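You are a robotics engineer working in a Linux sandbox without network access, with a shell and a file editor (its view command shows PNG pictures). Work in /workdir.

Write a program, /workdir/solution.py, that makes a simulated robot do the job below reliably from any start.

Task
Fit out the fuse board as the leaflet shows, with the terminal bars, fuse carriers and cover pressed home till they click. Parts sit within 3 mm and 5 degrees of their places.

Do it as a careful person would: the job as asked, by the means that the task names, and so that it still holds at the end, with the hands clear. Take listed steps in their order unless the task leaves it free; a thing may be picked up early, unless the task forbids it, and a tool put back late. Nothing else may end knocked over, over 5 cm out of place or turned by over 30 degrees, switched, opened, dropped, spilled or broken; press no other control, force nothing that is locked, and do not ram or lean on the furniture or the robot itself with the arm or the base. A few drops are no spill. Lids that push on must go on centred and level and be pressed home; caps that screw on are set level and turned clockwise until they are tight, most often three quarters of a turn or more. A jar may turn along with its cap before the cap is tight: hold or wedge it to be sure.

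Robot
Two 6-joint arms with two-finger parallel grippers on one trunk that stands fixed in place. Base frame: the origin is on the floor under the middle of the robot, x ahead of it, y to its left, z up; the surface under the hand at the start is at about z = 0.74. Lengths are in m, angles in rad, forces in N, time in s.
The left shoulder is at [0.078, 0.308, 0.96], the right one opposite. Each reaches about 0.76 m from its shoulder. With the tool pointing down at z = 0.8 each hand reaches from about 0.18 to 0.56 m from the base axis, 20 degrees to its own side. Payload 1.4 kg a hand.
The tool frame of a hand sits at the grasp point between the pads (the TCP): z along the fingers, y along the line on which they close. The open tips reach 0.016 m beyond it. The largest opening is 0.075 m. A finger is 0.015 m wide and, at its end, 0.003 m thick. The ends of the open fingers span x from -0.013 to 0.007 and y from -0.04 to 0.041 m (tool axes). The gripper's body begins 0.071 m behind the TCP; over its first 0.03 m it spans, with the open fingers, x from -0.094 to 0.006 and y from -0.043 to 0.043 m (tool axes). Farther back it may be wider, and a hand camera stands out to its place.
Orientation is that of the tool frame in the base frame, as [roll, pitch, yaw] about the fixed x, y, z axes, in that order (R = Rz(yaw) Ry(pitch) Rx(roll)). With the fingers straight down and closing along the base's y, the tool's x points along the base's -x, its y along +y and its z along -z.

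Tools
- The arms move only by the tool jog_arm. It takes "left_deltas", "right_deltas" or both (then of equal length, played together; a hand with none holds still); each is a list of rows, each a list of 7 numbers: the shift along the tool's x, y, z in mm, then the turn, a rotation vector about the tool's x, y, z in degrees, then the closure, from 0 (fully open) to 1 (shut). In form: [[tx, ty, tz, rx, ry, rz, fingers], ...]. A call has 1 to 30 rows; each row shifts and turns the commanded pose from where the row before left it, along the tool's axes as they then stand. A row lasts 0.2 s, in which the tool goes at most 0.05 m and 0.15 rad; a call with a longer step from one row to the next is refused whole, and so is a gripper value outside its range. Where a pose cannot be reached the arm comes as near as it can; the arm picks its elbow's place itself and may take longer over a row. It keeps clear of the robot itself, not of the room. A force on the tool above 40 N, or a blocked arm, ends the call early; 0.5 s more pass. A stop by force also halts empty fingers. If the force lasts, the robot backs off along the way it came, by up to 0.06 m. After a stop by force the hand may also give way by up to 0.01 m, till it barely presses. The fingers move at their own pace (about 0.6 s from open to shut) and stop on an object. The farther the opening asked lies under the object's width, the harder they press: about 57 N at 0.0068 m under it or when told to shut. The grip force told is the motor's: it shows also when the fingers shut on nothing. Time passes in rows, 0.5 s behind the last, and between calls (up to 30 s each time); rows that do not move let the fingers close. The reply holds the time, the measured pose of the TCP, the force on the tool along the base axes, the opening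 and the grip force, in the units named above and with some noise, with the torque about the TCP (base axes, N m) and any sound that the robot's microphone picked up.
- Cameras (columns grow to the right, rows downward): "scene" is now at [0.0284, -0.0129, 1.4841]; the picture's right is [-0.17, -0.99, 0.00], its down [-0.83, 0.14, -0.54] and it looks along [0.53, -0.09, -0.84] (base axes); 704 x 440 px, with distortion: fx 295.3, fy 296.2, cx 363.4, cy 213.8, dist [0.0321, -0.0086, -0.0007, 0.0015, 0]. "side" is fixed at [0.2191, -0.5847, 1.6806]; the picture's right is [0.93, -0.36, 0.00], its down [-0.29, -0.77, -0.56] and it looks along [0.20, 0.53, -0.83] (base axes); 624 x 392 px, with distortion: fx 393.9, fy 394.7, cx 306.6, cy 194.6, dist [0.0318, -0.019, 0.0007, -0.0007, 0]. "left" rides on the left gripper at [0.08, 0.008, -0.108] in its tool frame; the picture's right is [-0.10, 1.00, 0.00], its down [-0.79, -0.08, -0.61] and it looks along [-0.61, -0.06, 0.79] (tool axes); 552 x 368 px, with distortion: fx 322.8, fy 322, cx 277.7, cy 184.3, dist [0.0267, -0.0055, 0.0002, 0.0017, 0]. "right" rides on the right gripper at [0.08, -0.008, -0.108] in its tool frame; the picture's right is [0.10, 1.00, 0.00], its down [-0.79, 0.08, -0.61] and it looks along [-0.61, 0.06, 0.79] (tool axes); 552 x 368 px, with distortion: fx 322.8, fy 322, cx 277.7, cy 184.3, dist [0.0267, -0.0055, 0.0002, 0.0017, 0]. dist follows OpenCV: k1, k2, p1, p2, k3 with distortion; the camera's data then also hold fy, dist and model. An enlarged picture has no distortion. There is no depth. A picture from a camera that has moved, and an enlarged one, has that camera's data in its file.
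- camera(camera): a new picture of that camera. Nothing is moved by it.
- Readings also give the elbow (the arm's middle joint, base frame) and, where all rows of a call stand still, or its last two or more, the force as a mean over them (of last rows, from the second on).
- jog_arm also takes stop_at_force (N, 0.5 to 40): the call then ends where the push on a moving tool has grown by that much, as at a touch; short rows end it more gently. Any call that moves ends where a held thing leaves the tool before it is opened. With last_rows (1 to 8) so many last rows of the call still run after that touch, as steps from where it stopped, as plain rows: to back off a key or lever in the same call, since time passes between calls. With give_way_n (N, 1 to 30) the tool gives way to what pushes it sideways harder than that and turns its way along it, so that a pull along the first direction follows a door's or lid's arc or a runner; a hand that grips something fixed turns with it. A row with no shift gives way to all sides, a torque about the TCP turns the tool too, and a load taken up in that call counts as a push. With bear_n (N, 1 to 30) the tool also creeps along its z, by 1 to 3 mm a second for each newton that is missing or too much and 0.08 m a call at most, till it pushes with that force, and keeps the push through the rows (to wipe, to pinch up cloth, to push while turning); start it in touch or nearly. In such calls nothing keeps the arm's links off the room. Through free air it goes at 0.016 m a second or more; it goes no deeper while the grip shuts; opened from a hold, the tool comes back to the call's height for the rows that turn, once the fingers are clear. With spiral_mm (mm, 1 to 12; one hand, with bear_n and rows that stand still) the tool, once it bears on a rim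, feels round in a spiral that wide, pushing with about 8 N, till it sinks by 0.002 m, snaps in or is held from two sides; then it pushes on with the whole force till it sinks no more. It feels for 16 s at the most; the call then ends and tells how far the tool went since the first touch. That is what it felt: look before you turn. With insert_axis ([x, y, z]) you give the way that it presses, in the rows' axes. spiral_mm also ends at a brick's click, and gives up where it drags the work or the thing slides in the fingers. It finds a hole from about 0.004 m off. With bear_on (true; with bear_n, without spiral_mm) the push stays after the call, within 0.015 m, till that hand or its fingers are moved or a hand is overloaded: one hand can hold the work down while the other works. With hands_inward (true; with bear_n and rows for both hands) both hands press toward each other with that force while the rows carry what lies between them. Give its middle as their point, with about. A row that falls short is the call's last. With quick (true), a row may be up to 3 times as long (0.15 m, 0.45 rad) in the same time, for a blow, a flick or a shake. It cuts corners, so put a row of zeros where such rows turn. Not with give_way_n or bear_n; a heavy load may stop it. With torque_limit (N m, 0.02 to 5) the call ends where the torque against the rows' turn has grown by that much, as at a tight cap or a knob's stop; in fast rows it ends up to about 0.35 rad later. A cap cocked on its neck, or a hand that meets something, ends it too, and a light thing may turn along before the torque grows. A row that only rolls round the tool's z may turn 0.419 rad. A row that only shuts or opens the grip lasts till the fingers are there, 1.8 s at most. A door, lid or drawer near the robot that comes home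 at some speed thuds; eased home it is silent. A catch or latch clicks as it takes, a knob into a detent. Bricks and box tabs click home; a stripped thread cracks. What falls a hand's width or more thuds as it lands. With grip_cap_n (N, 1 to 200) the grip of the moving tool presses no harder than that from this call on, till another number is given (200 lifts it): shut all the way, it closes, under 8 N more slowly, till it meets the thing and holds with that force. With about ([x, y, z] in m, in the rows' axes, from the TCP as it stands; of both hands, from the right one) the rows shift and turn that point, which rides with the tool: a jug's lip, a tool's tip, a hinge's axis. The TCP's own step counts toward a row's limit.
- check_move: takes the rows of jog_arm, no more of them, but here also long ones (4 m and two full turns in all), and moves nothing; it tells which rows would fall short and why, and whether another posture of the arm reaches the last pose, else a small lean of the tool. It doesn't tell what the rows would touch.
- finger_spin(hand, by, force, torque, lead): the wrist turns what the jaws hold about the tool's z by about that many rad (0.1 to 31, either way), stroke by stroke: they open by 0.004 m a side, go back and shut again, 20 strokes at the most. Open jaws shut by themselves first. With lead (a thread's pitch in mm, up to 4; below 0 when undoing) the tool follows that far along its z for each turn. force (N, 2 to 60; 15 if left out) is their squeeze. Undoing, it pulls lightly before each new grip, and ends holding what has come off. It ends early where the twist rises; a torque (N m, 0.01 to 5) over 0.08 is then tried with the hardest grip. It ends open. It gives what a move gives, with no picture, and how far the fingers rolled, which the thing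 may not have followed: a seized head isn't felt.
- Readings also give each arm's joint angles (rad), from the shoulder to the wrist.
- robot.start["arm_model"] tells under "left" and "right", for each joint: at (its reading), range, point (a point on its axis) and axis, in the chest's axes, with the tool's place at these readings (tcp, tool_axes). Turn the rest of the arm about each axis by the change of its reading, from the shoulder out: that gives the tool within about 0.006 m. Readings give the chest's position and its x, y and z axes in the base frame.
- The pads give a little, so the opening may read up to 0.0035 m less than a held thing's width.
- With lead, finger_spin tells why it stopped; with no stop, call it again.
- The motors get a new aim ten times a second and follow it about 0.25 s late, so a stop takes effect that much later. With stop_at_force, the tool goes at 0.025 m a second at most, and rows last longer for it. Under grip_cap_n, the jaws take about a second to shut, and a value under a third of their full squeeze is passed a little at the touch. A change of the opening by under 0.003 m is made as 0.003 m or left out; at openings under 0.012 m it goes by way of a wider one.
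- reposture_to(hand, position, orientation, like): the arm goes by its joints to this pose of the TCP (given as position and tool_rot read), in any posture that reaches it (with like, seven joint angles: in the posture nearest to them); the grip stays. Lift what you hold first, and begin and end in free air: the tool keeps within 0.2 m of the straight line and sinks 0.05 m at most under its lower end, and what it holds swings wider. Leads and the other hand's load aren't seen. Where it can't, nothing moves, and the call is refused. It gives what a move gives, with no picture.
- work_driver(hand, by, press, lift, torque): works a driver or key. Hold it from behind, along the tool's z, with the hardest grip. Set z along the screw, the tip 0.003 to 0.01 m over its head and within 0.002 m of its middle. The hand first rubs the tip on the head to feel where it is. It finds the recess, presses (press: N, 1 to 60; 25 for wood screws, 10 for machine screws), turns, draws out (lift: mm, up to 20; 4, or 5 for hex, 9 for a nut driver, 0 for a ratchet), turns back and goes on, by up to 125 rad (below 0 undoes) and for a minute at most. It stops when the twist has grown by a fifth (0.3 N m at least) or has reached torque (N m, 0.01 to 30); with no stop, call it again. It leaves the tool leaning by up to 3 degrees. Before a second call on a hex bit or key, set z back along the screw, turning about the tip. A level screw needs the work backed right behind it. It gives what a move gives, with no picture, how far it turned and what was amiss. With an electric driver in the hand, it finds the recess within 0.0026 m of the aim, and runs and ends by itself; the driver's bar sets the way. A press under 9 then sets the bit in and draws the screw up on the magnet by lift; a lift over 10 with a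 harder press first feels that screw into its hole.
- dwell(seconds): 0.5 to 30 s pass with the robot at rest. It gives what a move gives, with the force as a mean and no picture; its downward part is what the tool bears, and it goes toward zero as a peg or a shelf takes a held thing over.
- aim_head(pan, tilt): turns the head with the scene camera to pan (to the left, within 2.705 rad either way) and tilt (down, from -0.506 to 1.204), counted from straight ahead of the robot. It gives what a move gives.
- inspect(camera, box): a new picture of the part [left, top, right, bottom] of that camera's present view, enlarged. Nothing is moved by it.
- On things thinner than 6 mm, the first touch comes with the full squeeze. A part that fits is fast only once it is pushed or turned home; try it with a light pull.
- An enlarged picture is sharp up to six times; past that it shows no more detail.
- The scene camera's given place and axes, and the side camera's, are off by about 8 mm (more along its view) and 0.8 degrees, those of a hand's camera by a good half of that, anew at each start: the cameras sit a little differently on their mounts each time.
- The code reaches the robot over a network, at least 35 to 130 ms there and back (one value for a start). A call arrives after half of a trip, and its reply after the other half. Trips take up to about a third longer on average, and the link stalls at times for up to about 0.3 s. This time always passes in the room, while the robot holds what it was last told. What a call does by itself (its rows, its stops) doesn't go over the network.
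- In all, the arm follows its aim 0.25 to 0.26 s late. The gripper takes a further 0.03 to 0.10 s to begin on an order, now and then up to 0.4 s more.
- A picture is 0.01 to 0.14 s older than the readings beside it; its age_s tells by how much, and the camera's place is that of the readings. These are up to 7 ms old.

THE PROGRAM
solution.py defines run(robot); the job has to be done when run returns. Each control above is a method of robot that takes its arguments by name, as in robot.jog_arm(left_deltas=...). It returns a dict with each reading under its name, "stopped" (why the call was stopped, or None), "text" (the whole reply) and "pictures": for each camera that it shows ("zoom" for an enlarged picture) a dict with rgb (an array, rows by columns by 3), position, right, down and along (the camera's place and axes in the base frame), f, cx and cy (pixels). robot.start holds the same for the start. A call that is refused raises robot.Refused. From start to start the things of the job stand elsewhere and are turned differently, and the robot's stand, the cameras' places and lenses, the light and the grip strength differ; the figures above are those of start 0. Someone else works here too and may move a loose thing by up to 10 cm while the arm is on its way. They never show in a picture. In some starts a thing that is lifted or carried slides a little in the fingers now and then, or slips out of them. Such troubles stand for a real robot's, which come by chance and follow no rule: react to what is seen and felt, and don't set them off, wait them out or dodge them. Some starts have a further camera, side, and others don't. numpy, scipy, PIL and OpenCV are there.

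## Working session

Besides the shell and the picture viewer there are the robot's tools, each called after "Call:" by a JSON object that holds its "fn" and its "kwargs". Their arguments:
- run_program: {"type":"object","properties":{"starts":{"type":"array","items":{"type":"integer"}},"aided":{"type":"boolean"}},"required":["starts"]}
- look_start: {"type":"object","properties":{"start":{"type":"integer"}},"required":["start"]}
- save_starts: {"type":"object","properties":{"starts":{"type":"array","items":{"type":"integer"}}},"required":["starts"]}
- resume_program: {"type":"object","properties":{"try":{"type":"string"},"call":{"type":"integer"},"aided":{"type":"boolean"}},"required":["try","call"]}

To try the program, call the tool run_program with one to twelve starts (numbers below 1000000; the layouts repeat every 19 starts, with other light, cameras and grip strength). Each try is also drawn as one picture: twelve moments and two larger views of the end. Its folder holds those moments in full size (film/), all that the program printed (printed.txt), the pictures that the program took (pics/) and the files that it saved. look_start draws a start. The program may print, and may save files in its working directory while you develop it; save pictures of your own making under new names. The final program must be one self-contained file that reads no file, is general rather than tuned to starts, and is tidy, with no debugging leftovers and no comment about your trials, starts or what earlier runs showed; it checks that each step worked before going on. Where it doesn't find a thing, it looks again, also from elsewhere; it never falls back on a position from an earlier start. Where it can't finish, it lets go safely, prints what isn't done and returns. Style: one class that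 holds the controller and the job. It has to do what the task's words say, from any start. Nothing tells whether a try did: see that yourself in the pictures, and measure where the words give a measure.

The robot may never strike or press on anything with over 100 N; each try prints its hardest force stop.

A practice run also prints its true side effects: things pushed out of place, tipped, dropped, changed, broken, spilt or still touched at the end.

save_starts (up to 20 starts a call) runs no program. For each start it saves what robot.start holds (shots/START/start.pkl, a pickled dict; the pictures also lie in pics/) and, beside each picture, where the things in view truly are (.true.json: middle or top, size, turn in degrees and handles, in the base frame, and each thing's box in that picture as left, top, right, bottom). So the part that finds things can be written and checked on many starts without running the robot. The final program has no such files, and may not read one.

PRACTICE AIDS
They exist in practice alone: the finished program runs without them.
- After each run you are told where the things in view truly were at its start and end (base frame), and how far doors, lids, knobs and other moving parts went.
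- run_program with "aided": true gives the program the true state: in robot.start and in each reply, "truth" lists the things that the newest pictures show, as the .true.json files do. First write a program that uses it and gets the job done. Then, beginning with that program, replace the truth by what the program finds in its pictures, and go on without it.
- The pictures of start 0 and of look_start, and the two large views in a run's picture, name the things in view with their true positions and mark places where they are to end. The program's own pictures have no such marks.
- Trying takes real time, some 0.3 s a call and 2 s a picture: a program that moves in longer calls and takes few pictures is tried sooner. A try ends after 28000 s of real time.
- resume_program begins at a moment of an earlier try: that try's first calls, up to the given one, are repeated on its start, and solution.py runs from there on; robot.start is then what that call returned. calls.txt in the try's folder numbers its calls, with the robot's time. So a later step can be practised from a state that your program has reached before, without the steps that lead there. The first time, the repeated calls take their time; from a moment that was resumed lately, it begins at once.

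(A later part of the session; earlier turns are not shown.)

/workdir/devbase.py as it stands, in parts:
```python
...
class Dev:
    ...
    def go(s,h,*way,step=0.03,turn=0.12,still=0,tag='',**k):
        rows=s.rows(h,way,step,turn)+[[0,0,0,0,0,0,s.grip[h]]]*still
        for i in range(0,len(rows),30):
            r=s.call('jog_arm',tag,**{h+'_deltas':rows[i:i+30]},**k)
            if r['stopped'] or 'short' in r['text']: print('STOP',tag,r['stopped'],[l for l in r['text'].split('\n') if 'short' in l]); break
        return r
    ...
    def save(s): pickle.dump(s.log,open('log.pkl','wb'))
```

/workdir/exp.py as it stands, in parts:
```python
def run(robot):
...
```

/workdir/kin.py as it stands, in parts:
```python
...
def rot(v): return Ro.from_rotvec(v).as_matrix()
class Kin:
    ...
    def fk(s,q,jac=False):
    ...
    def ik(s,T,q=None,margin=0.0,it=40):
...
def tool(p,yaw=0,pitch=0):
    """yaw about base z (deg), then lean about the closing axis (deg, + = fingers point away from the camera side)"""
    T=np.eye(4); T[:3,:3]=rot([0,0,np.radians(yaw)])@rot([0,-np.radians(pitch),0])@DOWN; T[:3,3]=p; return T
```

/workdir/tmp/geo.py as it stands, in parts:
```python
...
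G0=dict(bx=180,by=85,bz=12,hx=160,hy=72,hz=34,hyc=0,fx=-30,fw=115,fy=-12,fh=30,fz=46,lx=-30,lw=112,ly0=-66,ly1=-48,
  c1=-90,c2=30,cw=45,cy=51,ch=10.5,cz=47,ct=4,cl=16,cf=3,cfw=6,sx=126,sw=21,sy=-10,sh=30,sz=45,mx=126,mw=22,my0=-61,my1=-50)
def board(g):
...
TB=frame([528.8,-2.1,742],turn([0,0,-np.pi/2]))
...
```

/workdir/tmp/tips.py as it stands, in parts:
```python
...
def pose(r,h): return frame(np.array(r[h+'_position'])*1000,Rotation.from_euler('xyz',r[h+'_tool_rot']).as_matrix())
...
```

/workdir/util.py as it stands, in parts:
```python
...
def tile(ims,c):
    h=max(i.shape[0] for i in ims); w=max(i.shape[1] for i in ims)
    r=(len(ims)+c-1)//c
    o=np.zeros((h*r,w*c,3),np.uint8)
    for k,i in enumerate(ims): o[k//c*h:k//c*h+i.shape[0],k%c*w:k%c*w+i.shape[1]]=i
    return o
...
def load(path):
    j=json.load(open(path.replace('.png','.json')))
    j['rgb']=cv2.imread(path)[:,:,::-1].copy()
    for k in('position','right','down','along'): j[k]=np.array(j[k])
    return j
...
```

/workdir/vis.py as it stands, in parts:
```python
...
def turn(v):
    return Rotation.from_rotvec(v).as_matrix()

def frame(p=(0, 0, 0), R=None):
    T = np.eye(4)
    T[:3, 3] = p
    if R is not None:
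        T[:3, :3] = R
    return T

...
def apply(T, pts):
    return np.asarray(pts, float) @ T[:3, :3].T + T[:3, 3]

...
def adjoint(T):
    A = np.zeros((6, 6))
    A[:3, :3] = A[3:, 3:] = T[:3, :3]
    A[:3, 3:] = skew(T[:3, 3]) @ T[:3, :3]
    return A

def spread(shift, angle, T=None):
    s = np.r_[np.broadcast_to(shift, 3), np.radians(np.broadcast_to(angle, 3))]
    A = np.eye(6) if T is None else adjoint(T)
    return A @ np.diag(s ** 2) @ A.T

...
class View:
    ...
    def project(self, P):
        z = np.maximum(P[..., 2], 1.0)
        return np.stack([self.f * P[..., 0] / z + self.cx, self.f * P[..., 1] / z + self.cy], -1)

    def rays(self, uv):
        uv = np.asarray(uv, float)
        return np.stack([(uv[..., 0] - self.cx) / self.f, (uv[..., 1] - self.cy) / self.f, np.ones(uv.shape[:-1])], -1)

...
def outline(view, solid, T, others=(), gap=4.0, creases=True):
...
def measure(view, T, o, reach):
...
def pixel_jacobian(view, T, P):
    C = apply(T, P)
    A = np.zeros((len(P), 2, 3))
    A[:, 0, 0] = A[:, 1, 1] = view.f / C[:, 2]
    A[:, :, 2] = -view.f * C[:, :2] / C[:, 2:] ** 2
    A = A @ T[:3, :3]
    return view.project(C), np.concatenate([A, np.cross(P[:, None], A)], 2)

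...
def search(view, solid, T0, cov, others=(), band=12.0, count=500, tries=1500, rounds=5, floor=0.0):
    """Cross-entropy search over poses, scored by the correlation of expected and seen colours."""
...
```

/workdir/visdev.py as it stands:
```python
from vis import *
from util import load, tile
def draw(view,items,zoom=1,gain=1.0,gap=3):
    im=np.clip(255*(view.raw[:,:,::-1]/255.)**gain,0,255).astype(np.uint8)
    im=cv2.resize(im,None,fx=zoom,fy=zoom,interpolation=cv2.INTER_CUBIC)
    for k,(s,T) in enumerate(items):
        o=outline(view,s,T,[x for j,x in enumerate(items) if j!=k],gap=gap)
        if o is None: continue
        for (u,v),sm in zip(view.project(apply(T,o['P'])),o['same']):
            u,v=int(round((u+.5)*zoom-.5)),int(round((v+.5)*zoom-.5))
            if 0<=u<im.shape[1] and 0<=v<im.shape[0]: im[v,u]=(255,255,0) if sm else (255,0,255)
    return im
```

```bash
cd /workdir; cat > tmp/bundle1.py <<'EOF'
from geo import *
from tips import *
def bundle(data,make,G,free,reaches=(6,4,3,2,2,2),prior=3.0):
    G=dict(G); G00=dict(G)
    for reach in reaches:
        S=make(G); dS=[make({**G,k:G[k]+.01}).span/.01-S.span/.01 for k in free]
        Hs=np.eye(len(free))/prior**2; gs=np.array([G00[k]-G[k] for k in free])/prior**2; keep=[]; qs=[]
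        for d in data:
            v=d['v']; d['T'],q,_=fit(v,S,d['T'],spread(10,5),reaches=(reach,),others=d.get('others',())); qs.append(q)
            o=outline(v,S,d['T'],d.get('others',()))
            found,n,st=measure(v,d['T'],o,reach); uv,J=pixel_jacobian(v,d['T'],o['P'])
            r=((found-uv)*n).sum(1); J=(J*n[:,:,None]).sum(1)
            a,b,c,i,j=EDGES[o['edge']].T; N=np.arange(len(r))
            Jg=np.stack([J[N,b]*D[o['box'],b,i]+J[N,c]*D[o['box'],c,j] for D in dS],1)
            sc=max(.6,reach*.4); w=st*o['weight']/(1+(r/sc)**2)**2
            A=(J.T*w)@J+1e-6*np.eye(6); B=(J.T*w)@Jg
            X=np.linalg.solve(A,np.c_[B,J.T@(w*r)])
            Hs+=(Jg.T*w)@Jg-B.T@X[:,:-1]; gs+=Jg.T@(w*r)-B.T@X[:,-1]; keep.append(X)
        dg=np.linalg.solve(Hs,gs)
        for d,X in zip(data,keep): d['T']=d['T']@exp(X[:,-1]-X[:,:-1]@dg)
        for k,x in zip(free,dg): G[k]+=x
        print(reach,'q',round(np.mean(qs),3),round(np.min(qs),2))
    print({k:round(float(x),2) for k,x in G.items()})
    return G
if __name__=='__main__':
    data=pickle.load(open('tmp/views.pkl','rb'))
    for d in data: d['v']=View(d['e']['pic']); d['v'].free=d['free']
    S=board(G0)
    for f in('001','002','006','007'):
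        v=View(load(f'runs/005_start0/pics/{f}_zoom.png')); T0=inv(v.told)@data[0]['TB']; T,m=search(v,S,T0,spread(15,2)); T,q,_=fit(v,S,T0,spread(30,4),T=T); print(m,q)
        data.append(dict(v=v,T=T))
    G=bundle(data,board,G0,[k for k in G0 if k!='bx'],reaches=(6,6,4,4,3,3,2,2,2))
    pickle.dump((G,[d['T'] for d in data]),open('tmp/G.pkl','wb'))
    S=board(G)
    cv2.imwrite('tmp/a.png',tile([draw(data[i]['v'],[(S,data[i]['T'])],1.5,.7) for i in (1,-2,7,12)],2))
EOF
time python3 tmp/bundle1.py
```

```text
0.8796888 0.5859788359788359
0.853346 0.570464135021097
0.8679446 0.5585344057193923
0.8418219 0.5942028985507246
6 q 0.556 0.4
6 q 0.684 0.49
4 q 0.712 0.47
4 q 0.709 0.48
3 q 0.732 0.44
3 q 0.734 0.46
2 q 0.758 0.51
2 q 0.759 0.52
2 q 0.759 0.53
{'bx': 180.0, 'by': 84.88, 'bz': 11.27, 'hx': 158.95, 'hy': 71.23, 'hz': 35.41, 'hyc': -0.0, 'fx': -29.98, 'fw': 114.44, 'fy': -12.63, 'fh': 29.55, 'fz': 45.77, 'lx': -29.99, 'lw': 111.83, 'ly0': -66.74, 'ly1': -48.53, 'c1': -89.83, 'c2': 29.92, 'cw': 44.4, 'cy': 52.22, 'ch': 9.52, 'cz': 45.36, 'ct': 2.8, 'cl': 16.58, 'cf': 2.93, 'cfw': 5.53, 'sx': 127.68, 'sw': 19.88, 'sy': -9.8, 'sh': 29.97, 'sz': 47.6, 'mx': 127.71, 'mw': 21.09, 'my0': -59.72, 'my1': -49.5}
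real	0m29.250s
user	0m44.202s
sys	0m0.606s
```

View /workdir/tmp/a.png

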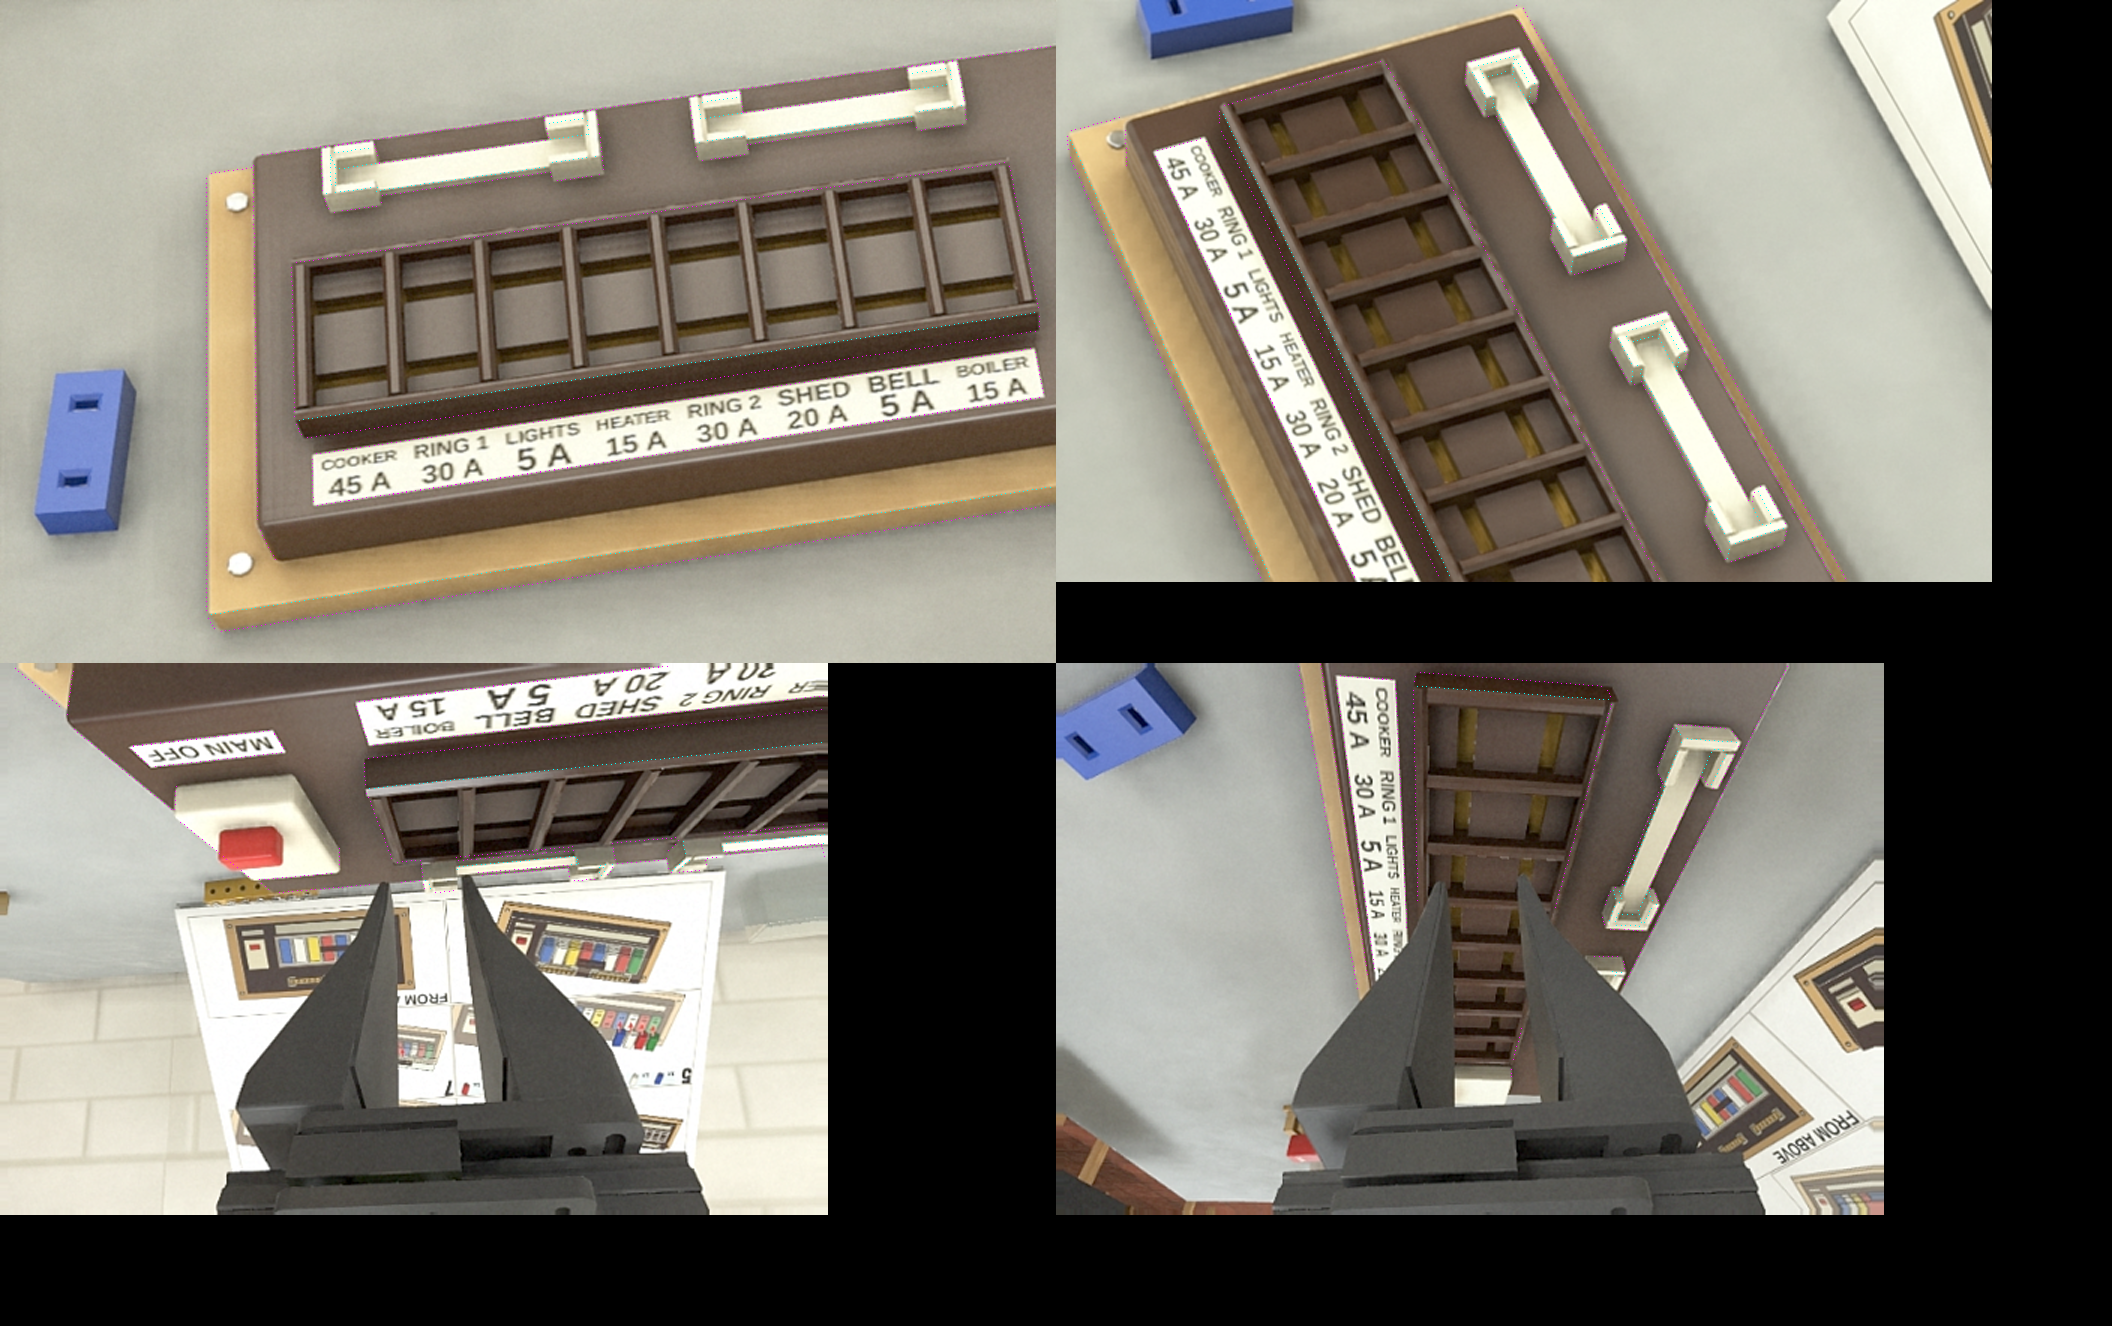

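```bash
cd /workdir
cat > tmp/lay.py <<'EOF'
from geo import *
from tips import *
import json
G,_=pickle.load(open('tmp/G.pkl','rb')); S=board(G); out={}
for i in list(range(16))+[18,35,36]:
    try: st=pickle.load(open(f'shots/{i}/start.pkl','rb'))
    except: continue
    p=st['pictures']['scene']; v=View(p); tr=json.load(open(f'shots/{i}/pics/000_scene.true.json'))['things']
    X=np.array([t['centre'] for t in tr])*1000; uv=np.array([[(t['box'][0]+t['box'][2])/2-.5,(t['box'][1]+t['box'][3])/2-.5] for t in tr])
    K=np.array([[p['f'],0,p['cx']],[0,p['fy'],p['cy']],[0,0,1]]); uv=cv2.undistortPoints(uv[:,None],K,p['dist'])[:,0]*p['f']+[p['cx'],p['cy']]
    x=least_squares(lambda x:np.r_[(v.project(apply(inv(v.told@exp(x)),X))-uv).ravel(),x[:3]/8,x[3:]/.014],np.zeros(6)).x
    C=v.told@exp(x); T0=inv(C)@TB@frame([0,0,-2]); cov=spread([25,25,1],[.2,.2,6])
    T,m=search(v,S,T0,cov); T,q,_=fit(v,S,T0,cov,T=T,reaches=(4,3,2,2)); B=C@T; out[i%19]=B
    g=v.raw.astype(float); gold=(g[...,0]>g[...,2]*1.6)&(g[...,1]>g[...,2]*1.3)&(g[...,0]>g[...,1])
    yy,xx=np.nonzero(gold); d=v.rays(np.c_[xx,yy])@C[:3,:3].T; P=C[:3,3]+d*((748-C[2,3])/d[:,2])[:,None]
    n,lab=cv2.connectedComponents(cv2.dilate(gold.astype(np.uint8),np.ones((3,3)))); bars=[]
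    for k in range(1,n):
        Q=P[lab[yy,xx]==k][:,:2]
        if len(Q)>25:
            w,V=np.linalg.eigh(np.cov(Q.T))
            if 17<w[1]**.5<30 and w[0]**.5<8 and Q[:,0].mean()<750: bars.append((*Q.mean(0).round().astype(int).tolist(),int(np.degrees(np.arctan(-V[0,1]/V[1,1])))))
    print(i,round(m,2),round(q,2),B[:3,3].round(),round(np.degrees(np.arctan2(B[1,0],B[0,0])),1),bars)
pickle.dump(out,open('tmp/boards.pkl','wb'))
EOF
python3 tmp/lay.py
```

```text
0 0.85 0.91 [537.   1. 740.] -90.5 [(633, -399, -33), (669, -190, 3)]
1 0.86 0.86 [537.   1. 740.] -90.5 [(633, -231, -10)]
2 0.88 0.87 [536.   0. 740.] -90.5 [(642, -376, 7), (593, -283, -7), (563, -39, -1)]
3 0.85 0.95 [537.   1. 740.] -90.6 [(586, -410, 17), (594, -263, -4), (436, 346, -65)]
4 0.84 0.95 [537.   1. 740.] -90.4 [(677, -377, -23), (658, -198, -29), (567, 111, -3)]
5 0.88 0.85 [537.   0. 740.] -90.6 [(666, -218, -14), (580, -303, -28)]
6 0.86 0.95 [537.   1. 740.] -90.5 [(699, -366, 29), (664, -148, 5), (568, -11, -3), (603, -957, 12), (373, 311, -74)]
7 0.88 0.93 [537.   1. 740.] -90.5 [(687, -196, 32)]
8 0.87 0.93 [537.   1. 740.] -90.5 [(742, -265, -6), (655, -250, -1), (565, 44, 0)]
9 0.89 0.88 [537.   1. 740.] -90.4 [(714, -339, -24), (730, 326, -11), (543, -853, 26), (463, 340, -74)]
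10 0.86 0.96 [537.   0. 740.] -90.5 [(669, -179, -14), (637, -319, -10)]
11 0.88 0.88 [537.   0. 740.] -90.4 [(702, 288, 5), (569, 106, 2), (539, -259, 25)]
12 0.87 0.89 [537.  -0. 740.] -90.5 [(599, -410, 12), (562, -294, -11)]
13 0.88 0.87 [537.   0. 740.] -90.4 [(532, -843, 21), (580, -389, -23), (596, -249, 4)]
14 0.86 0.87 [537.   1. 740.] -90.4 [(648, -394, 11), (653, -236, -1), (544, -872, 20), (462, 372, -74)]
15 0.89 0.87 [537.   0. 740.] -90.5 [(671, -388, 22), (563, -280, 7), (567, 110, -3)]
18 0.83 0.94 [536.   1. 740.] -90.4 [(701, -338, 12), (681, -165, -25)]
```

```bash
cd /workdir
cat > tmp/t.py <<'EOF'
import sys; sys.path.insert(0,'/workdir')
from kin import *
np.set_printoptions(precision=2,suppress=True,linewidth=200)
st=pickle.load(open('shots/0/start.pkl','rb'))
K={h:Kin(st,h) for h in ('left','right')}
def tipT(p,R): 
    T=np.eye(4);T[:3,:3]=R;T[:3,3]=np.array(p)-R@[0,0,.012]; return T
print('clips: min tilt about bar axis')
for h,y in (('left',.09),('left',.11),('left',-.03),('right',-.03),('right',-.05),('right',.09)):
  for yaw in (90,-90):
    row=[]
    for lean in (-45,-30,-15,0,15,30,45):
        for phi in range(0,50,2):
            R=rot([0,-np.radians(phi),0])@tool([0,0,0],yaw,lean)[:3,:3]
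            q,e=K[h].ik(tipT([.589,y,.792],R),margin=.03)
            if e<5e-4: break
        row.append(phi)
    print(h,y,yaw,row)
print('ways: min lean')
for h in K:
    row=[]
    for k in range(8):
        for lean in range(0,60,1):
            q,e=K[h].ik(tipT([.525,.128-.028*k,.81],tool([0,0,0],0,lean)[:3,:3]),margin=.03)
            if e<5e-4: break
        row.append(lean)
    print(h,row)
    row=[]
    for k in range(8):
        ok=[]
        for yaw in(90,-90):
          for lean in range(-45,46,5):
            q,e=K[h].ik(tipT([.525,.128-.028*k,.81],tool([0,0,0],yaw,lean)[:3,:3]),margin=.03)
            if e<5e-4: ok.append((yaw,lean))
        print('  end grip',k,[(y,min(l for a,l in ok if a==y),max(l for a,l in ok if a==y)) for y in {a for a,l in ok}])
EOF
python3 tmp/t.py
```

```text
clips: min tilt about bar axis
left 0.09 90 [0, 0, 2, 6, 12, 48, 48]
left 0.09 -90 [48, 44, 26, 16, 8, 4, 0]
left 0.11 90 [0, 0, 2, 6, 10, 48, 48]
left 0.11 -90 [48, 38, 22, 12, 6, 2, 0]
left -0.03 90 [0, 6, 12, 46, 48, 48, 48]
left -0.03 -90 [48, 48, 48, 36, 22, 14, 6]
right -0.03 90 [48, 48, 38, 24, 14, 8, 2]
right -0.03 -90 [2, 2, 6, 12, 48, 48, 48]
right -0.05 90 [48, 48, 34, 20, 12, 6, 0]
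right -0.05 -90 [2, 0, 4, 10, 48, 48, 48]
right 0.09 90 [48, 48, 48, 48, 34, 22, 12]
right 0.09 -90 [28, 30, 42, 48, 48, 48, 48]
ways: min lean
left [3, 6, 8, 12, 15, 20, 24, 29]
  end grip 0 [(90, -45, 20), (-90, -5, 45)]
  end grip 1 [(90, -45, 15), (-90, 0, 45)]
  end grip 2 [(90, -45, 10), (-90, 10, 45)]
  end grip 3 [(90, -45, 5), (-90, 15, 45)]
  end grip 4 [(90, -45, -5), (-90, 20, 45)]
  end grip 5 [(90, -45, -20), (-90, 25, 45)]
  end grip 6 [(-90, 30, 45)]
  end grip 7 [(-90, 35, 45)]
right [43, 36, 30, 25, 20, 16, 12, 9]
  end grip 0 []
  end grip 1 [(90, 45, 45)]
  end grip 2 [(90, 40, 45)]
  end grip 3 [(90, 30, 45)]
  end grip 4 [(90, 25, 45), (-90, -45, -20)]
  end grip 5 [(90, 20, 45), (-90, -45, -5)]
  end grip 6 [(90, 15, 45), (-90, -45, 0)]
  end grip 7 [(90, 10, 45), (-90, -45, 10)]
```

```bash
cd /workdir
cat > tmp/t.py <<'EOF'
from geo import *
from tips import *
import kin
data=pickle.load(open('tmp/views.pkl','rb')); G,Ts=pickle.load(open('tmp/G.pkl','rb'))
np.set_printoptions(precision=1,suppress=True,linewidth=200,formatter={'float':lambda x:f'{x:5.1f}'})
B=frame([537,0,740.5],turn([0,0,-np.pi/2]))
for d,T in zip(data,Ts):
    e=d['e'];h=e['cam']
    if h=='scene': print((View(e['pic']).told@T)[:3,3]); continue
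    st=pickle.load(open('shots/'+d['run'][-1]+'/start.pkl','rb')); K=kin.Kin(st,h)
    W=pose(e['state'],h); W[:3,3]/=1000; Tt=B@inv(T)@d['M']; Tt[:3,3]/=1000
    q=np.array(e['state'][h+'_joint angles'])[kin.IDX]
    K.rng=K.rng+[-1,1]
    F,J,P=K.fk(q,True)
    err=np.r_[(Tt[:3,3]-W[:3,3])*1000,np.degrees(Rotation.from_matrix(Tt[:3,:3]@W[:3,:3].T).as_rotvec())]
    dq=np.linalg.solve(J,np.r_[err[:3]/1000,np.radians(err[3:])])
    qc,_=K.ik(e['cmd'][h],q)
    print(h[0],np.degrees(q),'|',err,'|',np.degrees(dq),'| lag',np.degrees(qc-q)*10)
EOF
python3 tmp/t.py
```

```text
[527.3  -4.0 740.4]
[527.7  -4.1 739.9]
[527.9  -4.1 739.7]
l [ 23.0  42.3  79.3  39.4  97.6  21.6] | [ -3.6   2.1  -1.7  -0.6   0.5  -0.6] | [ -0.3  -0.7   1.5  -0.7  -1.0  -0.6] | lag [  0.3   4.9   7.6  -7.8   1.1   1.4]
l [ 30.0  44.7  74.3  38.7 102.1  27.8] | [ -3.6   2.8  -2.3  -0.4   0.7  -0.7] | [ -0.4  -0.6   1.5  -0.6  -1.1  -0.8] | lag [  3.6  -1.8  11.5  -5.6   2.4   2.0]
l [ 37.0  49.7  68.7  36.4 107.3  32.9] | [ -3.0   4.2  -3.2  -0.1   0.8  -0.7] | [ -0.4  -0.7   1.8  -0.9  -1.0  -0.8] | lag [  2.2   2.6   4.9  -1.9   3.0   4.6]
l [ 43.1  56.6  54.4  41.5 112.7  37.3] | [ -2.9   4.3  -4.1   0.1   0.9  -0.8] | [ -0.4  -0.9   2.3  -1.0  -1.0  -0.9] | lag [  3.3   2.6   9.4  -6.3   5.2   4.7]
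l [ 45.2  56.0  60.4  32.7 116.8  37.9] | [ -2.4   4.5  -4.3   0.2   0.9  -0.9] | [ -0.4  -0.7   2.1  -1.0  -1.0  -0.9] | lag [  0.5  -1.6  11.0  -5.9   3.4  -1.7]
l [ 39.2  40.9  80.9  24.6 114.2  32.2] | [ -3.8   2.3  -3.4   0.2   0.7  -0.9] | [ -0.1  -0.5   1.4  -0.5  -0.8  -0.7] | lag [  1.0   5.1   0.1   0.8  -1.7  -1.2]
l [ 25.2  28.7  97.2  21.2 104.7  21.2] | [ -4.2   0.9  -2.5  -0.2   0.5  -0.9] | [ -0.1  -0.5   1.2  -0.5  -0.9  -0.7] | lag [  1.2   4.6  -0.5   1.7  -4.7  -0.1]
l [ 32.0  50.1  55.7  73.8  90.5  31.8] | [ -1.8   2.9  -1.3  -0.6   0.4  -0.2] | [ -0.4  -0.9   2.0  -1.0  -0.7  -0.6] | lag [ -2.6   2.3  -3.3   5.3  -5.3  -0.3]
l [ 24.9  52.7  51.2  76.1  90.3  -4.9] | [ -2.5   0.2  -0.9  -0.8   0.6  -0.3] | [ -0.2  -0.6   1.3  -0.5  -0.9  -0.5] | lag [ -1.5   0.9  -4.0   2.8  -3.0  -3.0]
l [ 24.8  60.4  44.5  69.0  82.0 -54.4] | [ -2.8   0.4  -1.7  -0.6   0.7  -0.5] | [ -0.2  -0.5   1.3  -0.3  -0.9  -0.6] | lag [  0.7   2.8  -4.3   5.0  -1.8  -3.4]
l [ 26.7  51.3  63.9  44.2  77.0 -30.8] | [ -2.4   3.5  -2.3  -0.5   0.4  -0.4] | [ -0.5  -0.6   1.7  -0.7  -0.9  -0.6] | lag [  0.2  -7.5   7.0  -5.9  -4.1   0.8]
l [ 20.0  40.2  78.3  46.6 102.3  38.0] | [ -4.5  -0.1  -1.7  -0.6   0.7  -0.8] | [ -0.1  -0.5   1.2  -0.4  -1.0  -0.7] | lag [  0.8  -6.0  -2.2   1.3   4.5   3.4]
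r [ 27.2  46.4  72.7  42.7  98.7  25.8] | [ -2.9  -1.7  -0.9   0.7  -0.0  -3.4] | [ -0.1  -0.9   1.8  -0.7   0.5   3.4] | lag [  1.6   4.3   0.8  -2.2   3.3   1.6]
r [ 34.4  49.8  65.1  43.6 103.4  31.6] | [ -3.0  -1.5  -1.5   0.8   0.1  -3.4] | [ -0.0  -0.8   1.7  -0.5   0.6   3.5] | lag [ -0.4   2.7   3.2  -1.3   3.7   1.3]
r [ 40.5  56.9  55.1  44.0 108.4  36.4] | [ -3.0  -2.1  -2.3   1.0   0.3  -3.1] | [ -0.1  -0.8   1.9  -0.5   0.4   3.4] | lag [  2.0   3.8   2.7  -3.0   6.3   3.0]
r [ 47.5  63.1  43.7  43.1 118.0  39.8] | [ -3.1  -2.3  -3.2   1.6   0.2  -2.7] | [ -0.0  -1.4   3.3  -1.3   0.3   3.3] | lag [ -0.4  -3.6  21.0 -11.9   3.0   0.4]
r [ 49.7  64.9  44.8  37.2 122.5  39.9] | [ -2.5  -3.0  -3.4   1.7   0.1  -2.6] | [ -0.1  -1.4   3.4  -1.5   0.3   3.3] | lag [  2.2  -2.9  16.9 -10.9   2.5   1.4]
r [ 44.0  45.2  74.9  23.6 119.6  34.3] | [ -4.9  -0.3  -2.0   1.8   0.2  -2.2] | [  0.2  -0.8   1.8  -0.5   0.3   3.3] | lag [ -1.4  -1.0  17.0 -10.9  -2.3  -1.2]
r [ 30.2  32.8  89.9  25.5 106.9  25.4] | [ -4.8   0.7  -0.6   1.4  -0.0  -3.0] | [  0.3  -0.8   1.4  -0.2   0.7   3.6] | lag [ -2.0   3.3   8.1  -5.4  -2.4  -0.7]
r [ 31.5  50.0  55.7  74.1  90.2  31.3] | [ -1.6  -1.3  -2.1  -0.5  -0.1  -3.6] | [ -0.2  -0.9   2.1  -1.0   0.5   3.4] | lag [  2.1   2.0  -1.6   1.7  -1.8   4.4]
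r [ 24.8  52.7  50.5  76.5  90.0  -5.1] | [ -4.1   1.1  -1.3  -0.5  -0.4  -3.3] | [  0.2  -1.3   2.7  -1.5   0.7   3.6] | lag [ -0.8   0.2   4.7  -1.7  -0.1  -1.7]
r [ 24.9  60.8  43.5  69.9  82.1 -54.5] | [ -5.2  -1.8  -0.7  -0.2  -0.1  -3.4] | [  0.1  -2.3   4.6  -2.8   0.6   3.5] | lag [ -1.0  -1.7   6.8  -4.4  -3.0  -2.7]
r [ 26.5  51.2  64.4  43.5  76.5 -30.9] | [ -5.0  -3.3  -1.3  -0.0   0.7  -3.4] | [ -0.0  -1.4   2.8  -1.6   1.0   3.4] | lag [  1.4  -7.4   2.7   0.7   0.9   0.9]
r [ 20.2  40.0  77.9  46.8 102.6  38.1] | [ -3.1   0.8  -0.9   1.0  -0.4  -3.2] | [  0.0  -0.9   1.8  -0.9   0.1   3.4] | lag [ -2.0  -4.3   2.7  -1.4   0.9   1.8]
[541.6 -10.4 749.1]
[542.6 -10.4 747.8]
[541.9 -10.6 748.5]
l [ 22.7  42.3  80.1  38.7  97.2  21.5] | [ -6.1  -6.0   6.4  -3.1  -4.8  -0.5] | [  0.6  -6.2  10.2  -9.5  -0.9   0.4] | lag [  2.9   4.4  -0.0  -0.2   5.0   2.4]
l [ 30.1  44.2  75.4  38.1 102.2  27.7] | [ -7.8  -7.3   7.2  -3.5  -4.2  -0.7] | [  0.9  -6.2  10.4  -9.4  -0.8   0.5] | lag [  2.8   2.7   1.2   0.1   1.2   2.9]
l [ 37.2  49.6  69.1  36.5 107.4  33.0] | [ -9.6  -8.9   6.7  -3.8  -3.8  -0.8] | [  1.2  -6.2  11.1 -10.0  -0.6   0.7] | lag [  0.3   2.4   1.7  -3.2   2.3   3.3]
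l [ 43.3  56.7  54.5  41.6 113.0  37.4] | [-11.3  -9.0   6.3  -4.0  -3.2  -0.9] | [  1.3  -7.3  13.8 -11.2  -0.4   0.8] | lag [  0.8   0.6   9.5  -7.9   2.3   3.5]
l [ 45.2  55.7  60.3  33.1 116.9  37.7] | [-12.0  -9.1   6.3  -3.9  -3.1  -1.1] | [  1.4  -6.3  12.1 -10.5  -0.3   0.6] | lag [  0.4   0.3  13.3 -10.3   2.8  -0.1]
l [ 39.4  41.0  80.3  25.2 114.3  32.3] | [-12.2 -10.7   9.3  -3.7  -3.7  -1.1] | [  1.6  -5.2   8.7  -8.4  -0.1   0.8] | lag [ -1.5   3.3   7.0  -5.5  -2.9  -2.5]
l [ 25.5  28.8  96.7  21.8 104.5  21.5] | [-19.1  -4.2   0.4  -3.7  -9.9  -2.5] | [  1.7 -10.3  20.2 -20.7   0.3  -1.2] | lag [ -1.9   2.9   4.4  -3.8  -3.1  -3.1]
l [ 31.9  49.7  56.0  73.9  90.8  31.6] | [ -7.1  -8.3  -1.5  -3.9  -4.3   0.0] | [  0.9  -8.3  14.6 -12.0  -1.0   1.0] | lag [ -1.7   5.7  -5.5   4.1  -8.1   1.2]
l [ 25.0  52.7  51.0  76.2  90.2  -4.9] | [ -8.2  -8.4  -1.4  -3.5  -4.5  -0.2] | [  0.9  -9.8  17.3 -13.1  -1.3   0.7] | lag [ -2.3   0.5  -1.5   1.8  -1.8  -3.2]
l [ 25.0  60.3  44.7  69.6  82.0 -54.7] | [ -8.6  -3.2   1.5  -3.5  -4.3  -0.3] | [  0.3 -12.5  23.3 -16.2  -1.4   0.1] | lag [ -1.3   3.8  -6.3  -0.9  -1.8  -0.2]
l [ 26.5  51.1  65.4  43.4  76.7 -31.0] | [ -6.8  -4.6   7.0  -3.3  -4.5  -0.4] | [  0.5  -7.4  13.0 -11.2  -0.9   0.4] | lag [  1.6  -6.2  -7.7   2.4  -1.4   2.2]
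l [ 20.2  40.1  78.3  46.5 102.2  38.1] | [ -6.5  -7.4   5.0  -3.1  -5.0  -0.8] | [  0.7  -6.6  10.7  -9.8  -1.2   0.2] | lag [ -1.7  -5.4  -1.9   2.0   5.0   2.1]
r [ 27.3  46.0  73.1  42.7  98.7  25.8] | [ -1.4  -5.2  -2.9  -1.9   0.7  -4.0] | [  0.2   1.0  -1.4   2.4   2.6   3.6] | lag [  1.2   8.6  -4.3  -1.4   3.3   1.9]
r [ 34.2  49.7  65.4  43.6 103.5  31.7] | [ -0.7  -6.2  -3.5  -1.8   0.3  -4.0] | [  0.1   1.1  -1.4   2.4   2.7   3.5] | lag [  1.4   4.3  -1.0  -0.4   3.2   1.0]
r [ 40.6  56.6  55.5  43.7 108.6  36.4] | [  0.2  -7.0  -4.3  -1.6  -0.0  -3.8] | [  0.1   1.1  -1.3   2.2   2.7   3.2] | lag [  0.9   7.3  -3.1   1.1   4.6   3.2]
r [ 47.5  62.4  45.9  42.0 117.8  39.8] | [  0.5  -7.7  -5.2  -1.0  -0.3  -3.5] | [ -0.0   0.9  -0.7   1.8   2.5   3.0] | lag [ -0.3   4.3  -3.3   0.5   4.7   0.6]
r [ 49.7  64.5  45.9  36.7 122.2  40.1] | [  0.2  -7.5  -5.7  -0.8  -0.2  -3.3] | [ -0.0   0.8  -0.6   1.7   2.3   2.9] | lag [  2.3   2.1   3.4  -4.7   5.3  -0.7]
r [ 44.0  44.6  76.5  22.5 119.6  34.2] | [ -1.4  -4.4  -5.0  -0.6   0.0  -3.3] | [  0.3   0.8  -0.7   1.8   2.4   3.1] | lag [ -1.3   5.8  -0.3   0.9  -2.3   0.1]
r [ 30.2  32.8  90.3  25.3 106.9  25.8] | [ -2.8  -2.2  -4.1  -1.0   0.6  -3.9] | [  0.6   1.0  -1.1   2.2   2.8   3.7] | lag [ -1.8   3.6   3.2  -3.0  -2.4  -4.5]
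r [ 31.8  49.3  57.0  73.3  90.2  31.8] | [  1.4  -6.1  -1.8  -3.4  -0.0  -3.5] | [  0.0   1.3  -1.9   2.4   2.9   3.5] | lag [ -0.5   9.9 -16.2  10.6  -1.8  -0.5]
r [ 25.1  52.8  50.8  76.4  90.2  -4.8] | [ -2.1  -2.7   0.5  -3.2   0.5  -3.4] | [  0.4   1.8  -3.0   3.1   2.7   3.8] | lag [ -3.4  -0.5  -0.1   0.3  -1.8  -4.3]
r [ 25.1  60.5  44.1  69.4  82.0 -54.4] | [ -5.4  -5.6  -0.7  -3.1   1.6  -3.4] | [  0.3   2.0  -3.6   3.8   2.5   3.5] | lag [ -2.4   1.6  -0.7   1.5  -1.8  -3.5]
r [ 26.4  51.0  64.7  43.5  76.7 -31.3] | [ -3.9  -7.2  -4.9  -2.6   2.4  -4.0] | [  0.1   1.4  -2.1   3.2   2.6   3.5] | lag [  2.8  -4.8  -1.1   1.4  -1.4   5.2]
r [ 20.2  40.1  78.2  46.3 102.6  38.0] | [ -2.1  -1.0  -2.6  -1.9   0.5  -3.6] | [  0.7   1.0  -1.3   2.1   2.7   3.8] | lag [ -1.8  -5.2  -1.0   4.4   1.0   3.3]
```

```bash
cd /workdir; cat > tmp/t.py <<'EOF'
from geo import *
from tips import *
import kin
data=pickle.load(open('tmp/views.pkl','rb')); G,Ts=pickle.load(open('tmp/G.pkl','rb'))
np.set_printoptions(precision=1,suppress=True,linewidth=200,formatter={'float':lambda x:f'{x:5.1f}'})
B=frame([537,0,740.5],turn([0,0,-np.pi/2]))
for run in('007_start0','007_start3'):
  for h in('left','right'):
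    st=pickle.load(open('shots/'+run[-1]+'/start.pkl','rb')); K=kin.Kin(st,h); A=[];E=[];LG=[]
    for n,(d,T) in enumerate(zip(data,Ts)):
        e=d['e']
        if e['cam']!=h or d['run']!=run: continue
        W=pose(e['state'],h); Tt=B@inv(T)@d['M']
        q=np.array(e['state'][h+'_joint angles'])[kin.IDX]; F,J,P=K.fk(q,True); J=J.copy(); J[:3]*=1000; P=P*1000
        qc,_=K.ik(e['cmd'][h],q)
        E.append(np.r_[Tt[:3,3]-W[:3,3],Rotation.from_matrix(Tt[:3,:3]@W[:3,:3].T).as_rotvec()])
        com=apply(W,[-40,0,-110]); tq=[np.cross(com-P[j],[0,0,-1])@J[3:,j]/300 for j in range(6)]
        base=adjoint(frame(np.array([500,0,760])-W[:3,3])); tl=adjoint(frame(R=W[:3,:3]))
        A.append(np.c_[J,base,tl,J*tq,J*np.sign(qc-q)])
    sig=np.r_[np.radians([2]*6),[3,3,3],np.radians([.3]*3),[.5]*3,np.radians([.3]*3),np.radians([.01,1,1,1,1,.01]),np.radians([.1]*6)]
    wt=np.r_[[1/.3]*3,[1/np.radians(.1)]*3]
    A=np.array(A);E=np.array(E); use=np.ones(len(A),bool)
    if run[-1]=='3' and h=='left': use[6]=False
    Aw=(A*wt[:,None])[use].reshape(-1,len(sig)); x=np.linalg.solve(Aw.T@Aw+np.diag(sig**-2),Aw.T@(E*wt)[use].ravel())
    R=E-A@x; R[:,3:]=np.degrees(R[:,3:])*10
    print(run,h,'off',np.degrees(x[:6]),'base',x[6:9],np.degrees(x[9:12]),'tool',x[12:15],np.degrees(x[15:18]),'\n sag',np.degrees(x[18:24]),'play*10',np.degrees(x[24:])*10); print(R.T)
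S=board(G); d=data[36]; v=View(d['e']['pic']); v.free=d['free']; cv2.imwrite('tmp/a.png',draw(v,[(S,Ts[36])],1.5,.7))
EOF
python3 tmp/t.py
```

```text
007_start0 left off [ -0.4  -1.5   1.3   0.4  -1.1  -0.6] base [  2.6  -1.0  -1.3] [ -0.1  -0.7  -0.1] tool [ -0.7   0.1  -1.3] [  0.1  -0.1  -0.0] 
 sag [  0.0   0.7  -0.5   0.8   2.8  -0.0] play*10 [  0.1  -0.1  -0.0  -0.4   0.1   0.0]
[[  0.3   0.1   0.2  -0.2   0.1  -0.5   0.2   0.5  -0.1  -0.6   0.5  -0.5]
 [  0.2   0.1   0.9   0.8   0.8  -0.7  -1.0   0.8  -1.0  -0.5   1.1  -1.4]
 [  0.0   0.2  -0.1  -0.0   0.3   0.2   0.1  -0.3   0.2  -0.2  -0.4  -0.1]
 [ -0.3  -0.9  -0.9  -1.2  -1.4   0.9   1.1   0.2   0.4   1.0  -0.6   0.7]
 [ -1.3   0.1  -0.2   0.7  -0.1   0.3   0.4  -1.2  -0.0   0.6  -1.5   1.7]
 [  1.0  -0.3   0.3  -0.1  -0.1   0.2  -0.6   0.7  -0.8  -0.9   1.9  -1.9]]
007_start0 right off [ -0.1  -1.1   1.3  -0.3  -0.1   3.4] base [ -0.1  -1.6   0.6] [ -0.0  -0.8   0.1] tool [ -0.4   0.1  -0.8] [  0.4   0.3   0.1] 
 sag [  0.0   0.7  -0.7   2.0   1.6   0.0] play*10 [ -0.9   0.0  -0.4  -0.2   0.7  -0.1]
[[ -0.1   0.6  -0.5   0.5  -0.1  -0.4  -0.1   0.5  -0.1   0.1  -0.2  -0.3]
 [  0.1  -0.9   0.2  -1.3  -0.5   0.5   1.0  -0.4   0.6  -0.3  -0.0   0.9]
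 [ -0.0   0.0  -0.1  -0.0   0.1   0.4   0.4  -0.2  -0.1   0.2  -0.3  -0.5]
 [  0.3  -0.5  -0.0   1.2   0.9  -0.4  -1.8  -0.9  -1.0   0.7  -0.4   1.6]
 [ -0.5   0.0   1.5   0.9  -0.2  -0.2  -1.3   0.2  -0.1   0.1  -0.8  -0.4]
 [ -0.2  -2.2   0.7   0.0   1.3   1.9  -1.5  -0.1   0.6  -0.5  -0.2   0.8]]
007_start3 left off [  0.0  -1.5   1.6  -4.4  -1.7   0.1] base [-18.4   7.6   0.8] [  0.1  -1.1   0.4] tool [  0.3  -1.7  -1.5] [  0.2  -0.3   0.5] 
 sag [  0.0   0.9  -1.9   1.5   2.5   0.0] play*10 [ -0.9  -0.2   0.2  -0.8  -0.9  -0.1]
[[  0.3  -0.3   0.0  -0.1  -0.2  -0.2 -10.0   1.3  -0.2  -0.4   0.4  -0.9]
 [ -0.5   0.3  -0.2   0.6   0.6  -0.9   2.8   1.0  -1.4   1.6  -0.6  -0.4]
 [  0.2   0.4   0.2   0.2  -0.4   0.3 -10.1  -0.6   0.2  -0.5   0.3  -0.3]
 [  1.2   1.2  -0.5  -0.4  -0.1  -0.6  -6.7  -0.8   0.4  -1.4   1.1  -0.1]
 [ -1.1   1.1  -1.1   0.3  -0.4   0.2 -51.9   0.3   0.8  -0.9   0.2  -0.1]
 [  0.8   0.2  -0.6   0.0  -1.1  -0.0 -14.3   1.8  -0.6  -0.3   0.7  -1.4]]
007_start3 right off [  0.3  -0.9   0.5   2.8   2.5   4.0] base [  9.1   2.6  -1.8] [  0.1  -0.9   0.3] tool [ -0.7   0.4  -1.6] [ -0.2  -0.3  -0.0] 
 sag [  0.0   0.7  -0.5   2.2   3.0   0.0] play*10 [ -1.0  -0.3  -0.3  -0.5  -0.1  -0.2]
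[[ -0.1  -0.0  -0.1   1.2  -0.7  -0.2  -0.4   1.2   0.2  -0.5   0.2  -0.7]
 [  0.1   0.0  -0.3  -2.1  -0.3   0.7   1.7  -1.5   0.6  -0.1  -0.4   1.5]
 [ -0.1   0.0  -0.0   0.1  -0.1   0.5   0.2  -0.5   0.2   0.0  -0.0  -0.3]
 [  0.3  -0.1  -0.2   0.7   1.1   0.8  -1.4   0.2  -0.7   0.6  -1.0  -0.0]
 [ -0.5  -0.3  -0.5   0.0   1.2   0.2  -0.4   0.3  -0.3   0.0  -0.8  -0.1]
 [ -0.4  -0.6   0.2  -1.2   2.0   0.8  -0.9  -1.4  -0.0   1.3   0.1   0.8]]
```

View /workdir/tmp/a.png

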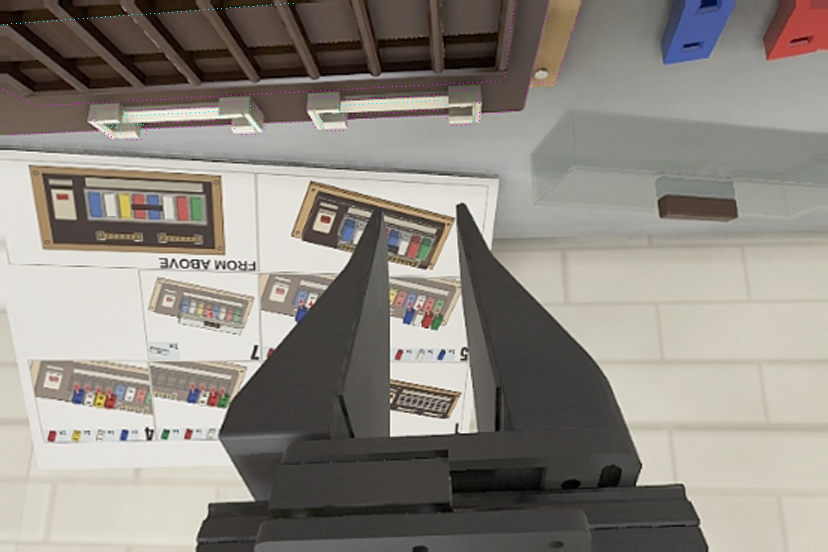

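```bash
cd /workdir
cat > exp.py <<'EOF'
def run(robot):
    d=Dev(robot); rng=np.random.default_rng(1); np.set_printoptions(precision=1,suppress=True,linewidth=200,formatter={'float':lambda x:f'{x:5.1f}'})
    def err(h):
        W=d.pose(h);C=d.cmd[h]; return np.r_[(W[:3,3]-C[:3,3])*1000,np.degrees(Ro.from_matrix(W[:3,:3]@C[:3,:3].T).as_rotvec())]
    def sh(T,v): T=T.copy(); T[:3,3]+=np.array(v)/1000; return T
    h='left'; K=d.kin[h]
    for base in (tool([.51,.04,.85],0,25),tool([.51,-.07,.85],0,35)):
      d.go(h,base)
      for name in('plain','tiny','slow','dither','dither2'):
        for i in range(4):
            T=sh(base,rng.uniform(-10,10,3)); d.go(h,sh(T,np.r_[rng.uniform(-25,25,2),25]))
            if name=='plain': d.go(h,T,still=2)
            if name=='tiny': d.go(h,T,*[sh(T,[0,0,.1*(-1)**k]) for k in range(14)],T)
            if name=='slow': d.go(h,sh(T,[0,0,12]),*[sh(T,[0,0,12-k]) for k in range(1,13)])
            if name.startswith('dither'):
                q,_=K.ik(T); way=[T]
                for k in range(12 if name=='dither' else 6):
                    a=np.radians(1.0)*(1-k/(12 if name=='dither' else 6))*(-1)**k
                    F=K.fk(q+a*np.array([.5,.6,1,1,1,1]))
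                    way+= [F] if name=='dither' else [F,F]
                d.go(h,*way,T)
            print(name,err(h),d.r[h+'_ft_force'])
    # how the error evolves in successive calls
    for i in range(3):
        T=sh(base,rng.uniform(-10,10,3)); d.go(h,sh(T,np.r_[rng.uniform(-25,25,2),25])); d.go(h,T); print('a',err(h))
        for k in range(4): d.go(h,sh(T,[0,0,.1]),T); print(' ',err(h))
    d.save()
EOF
cat kin.py devbase.py exp.py > solution.py
```

```text
(no output)
```

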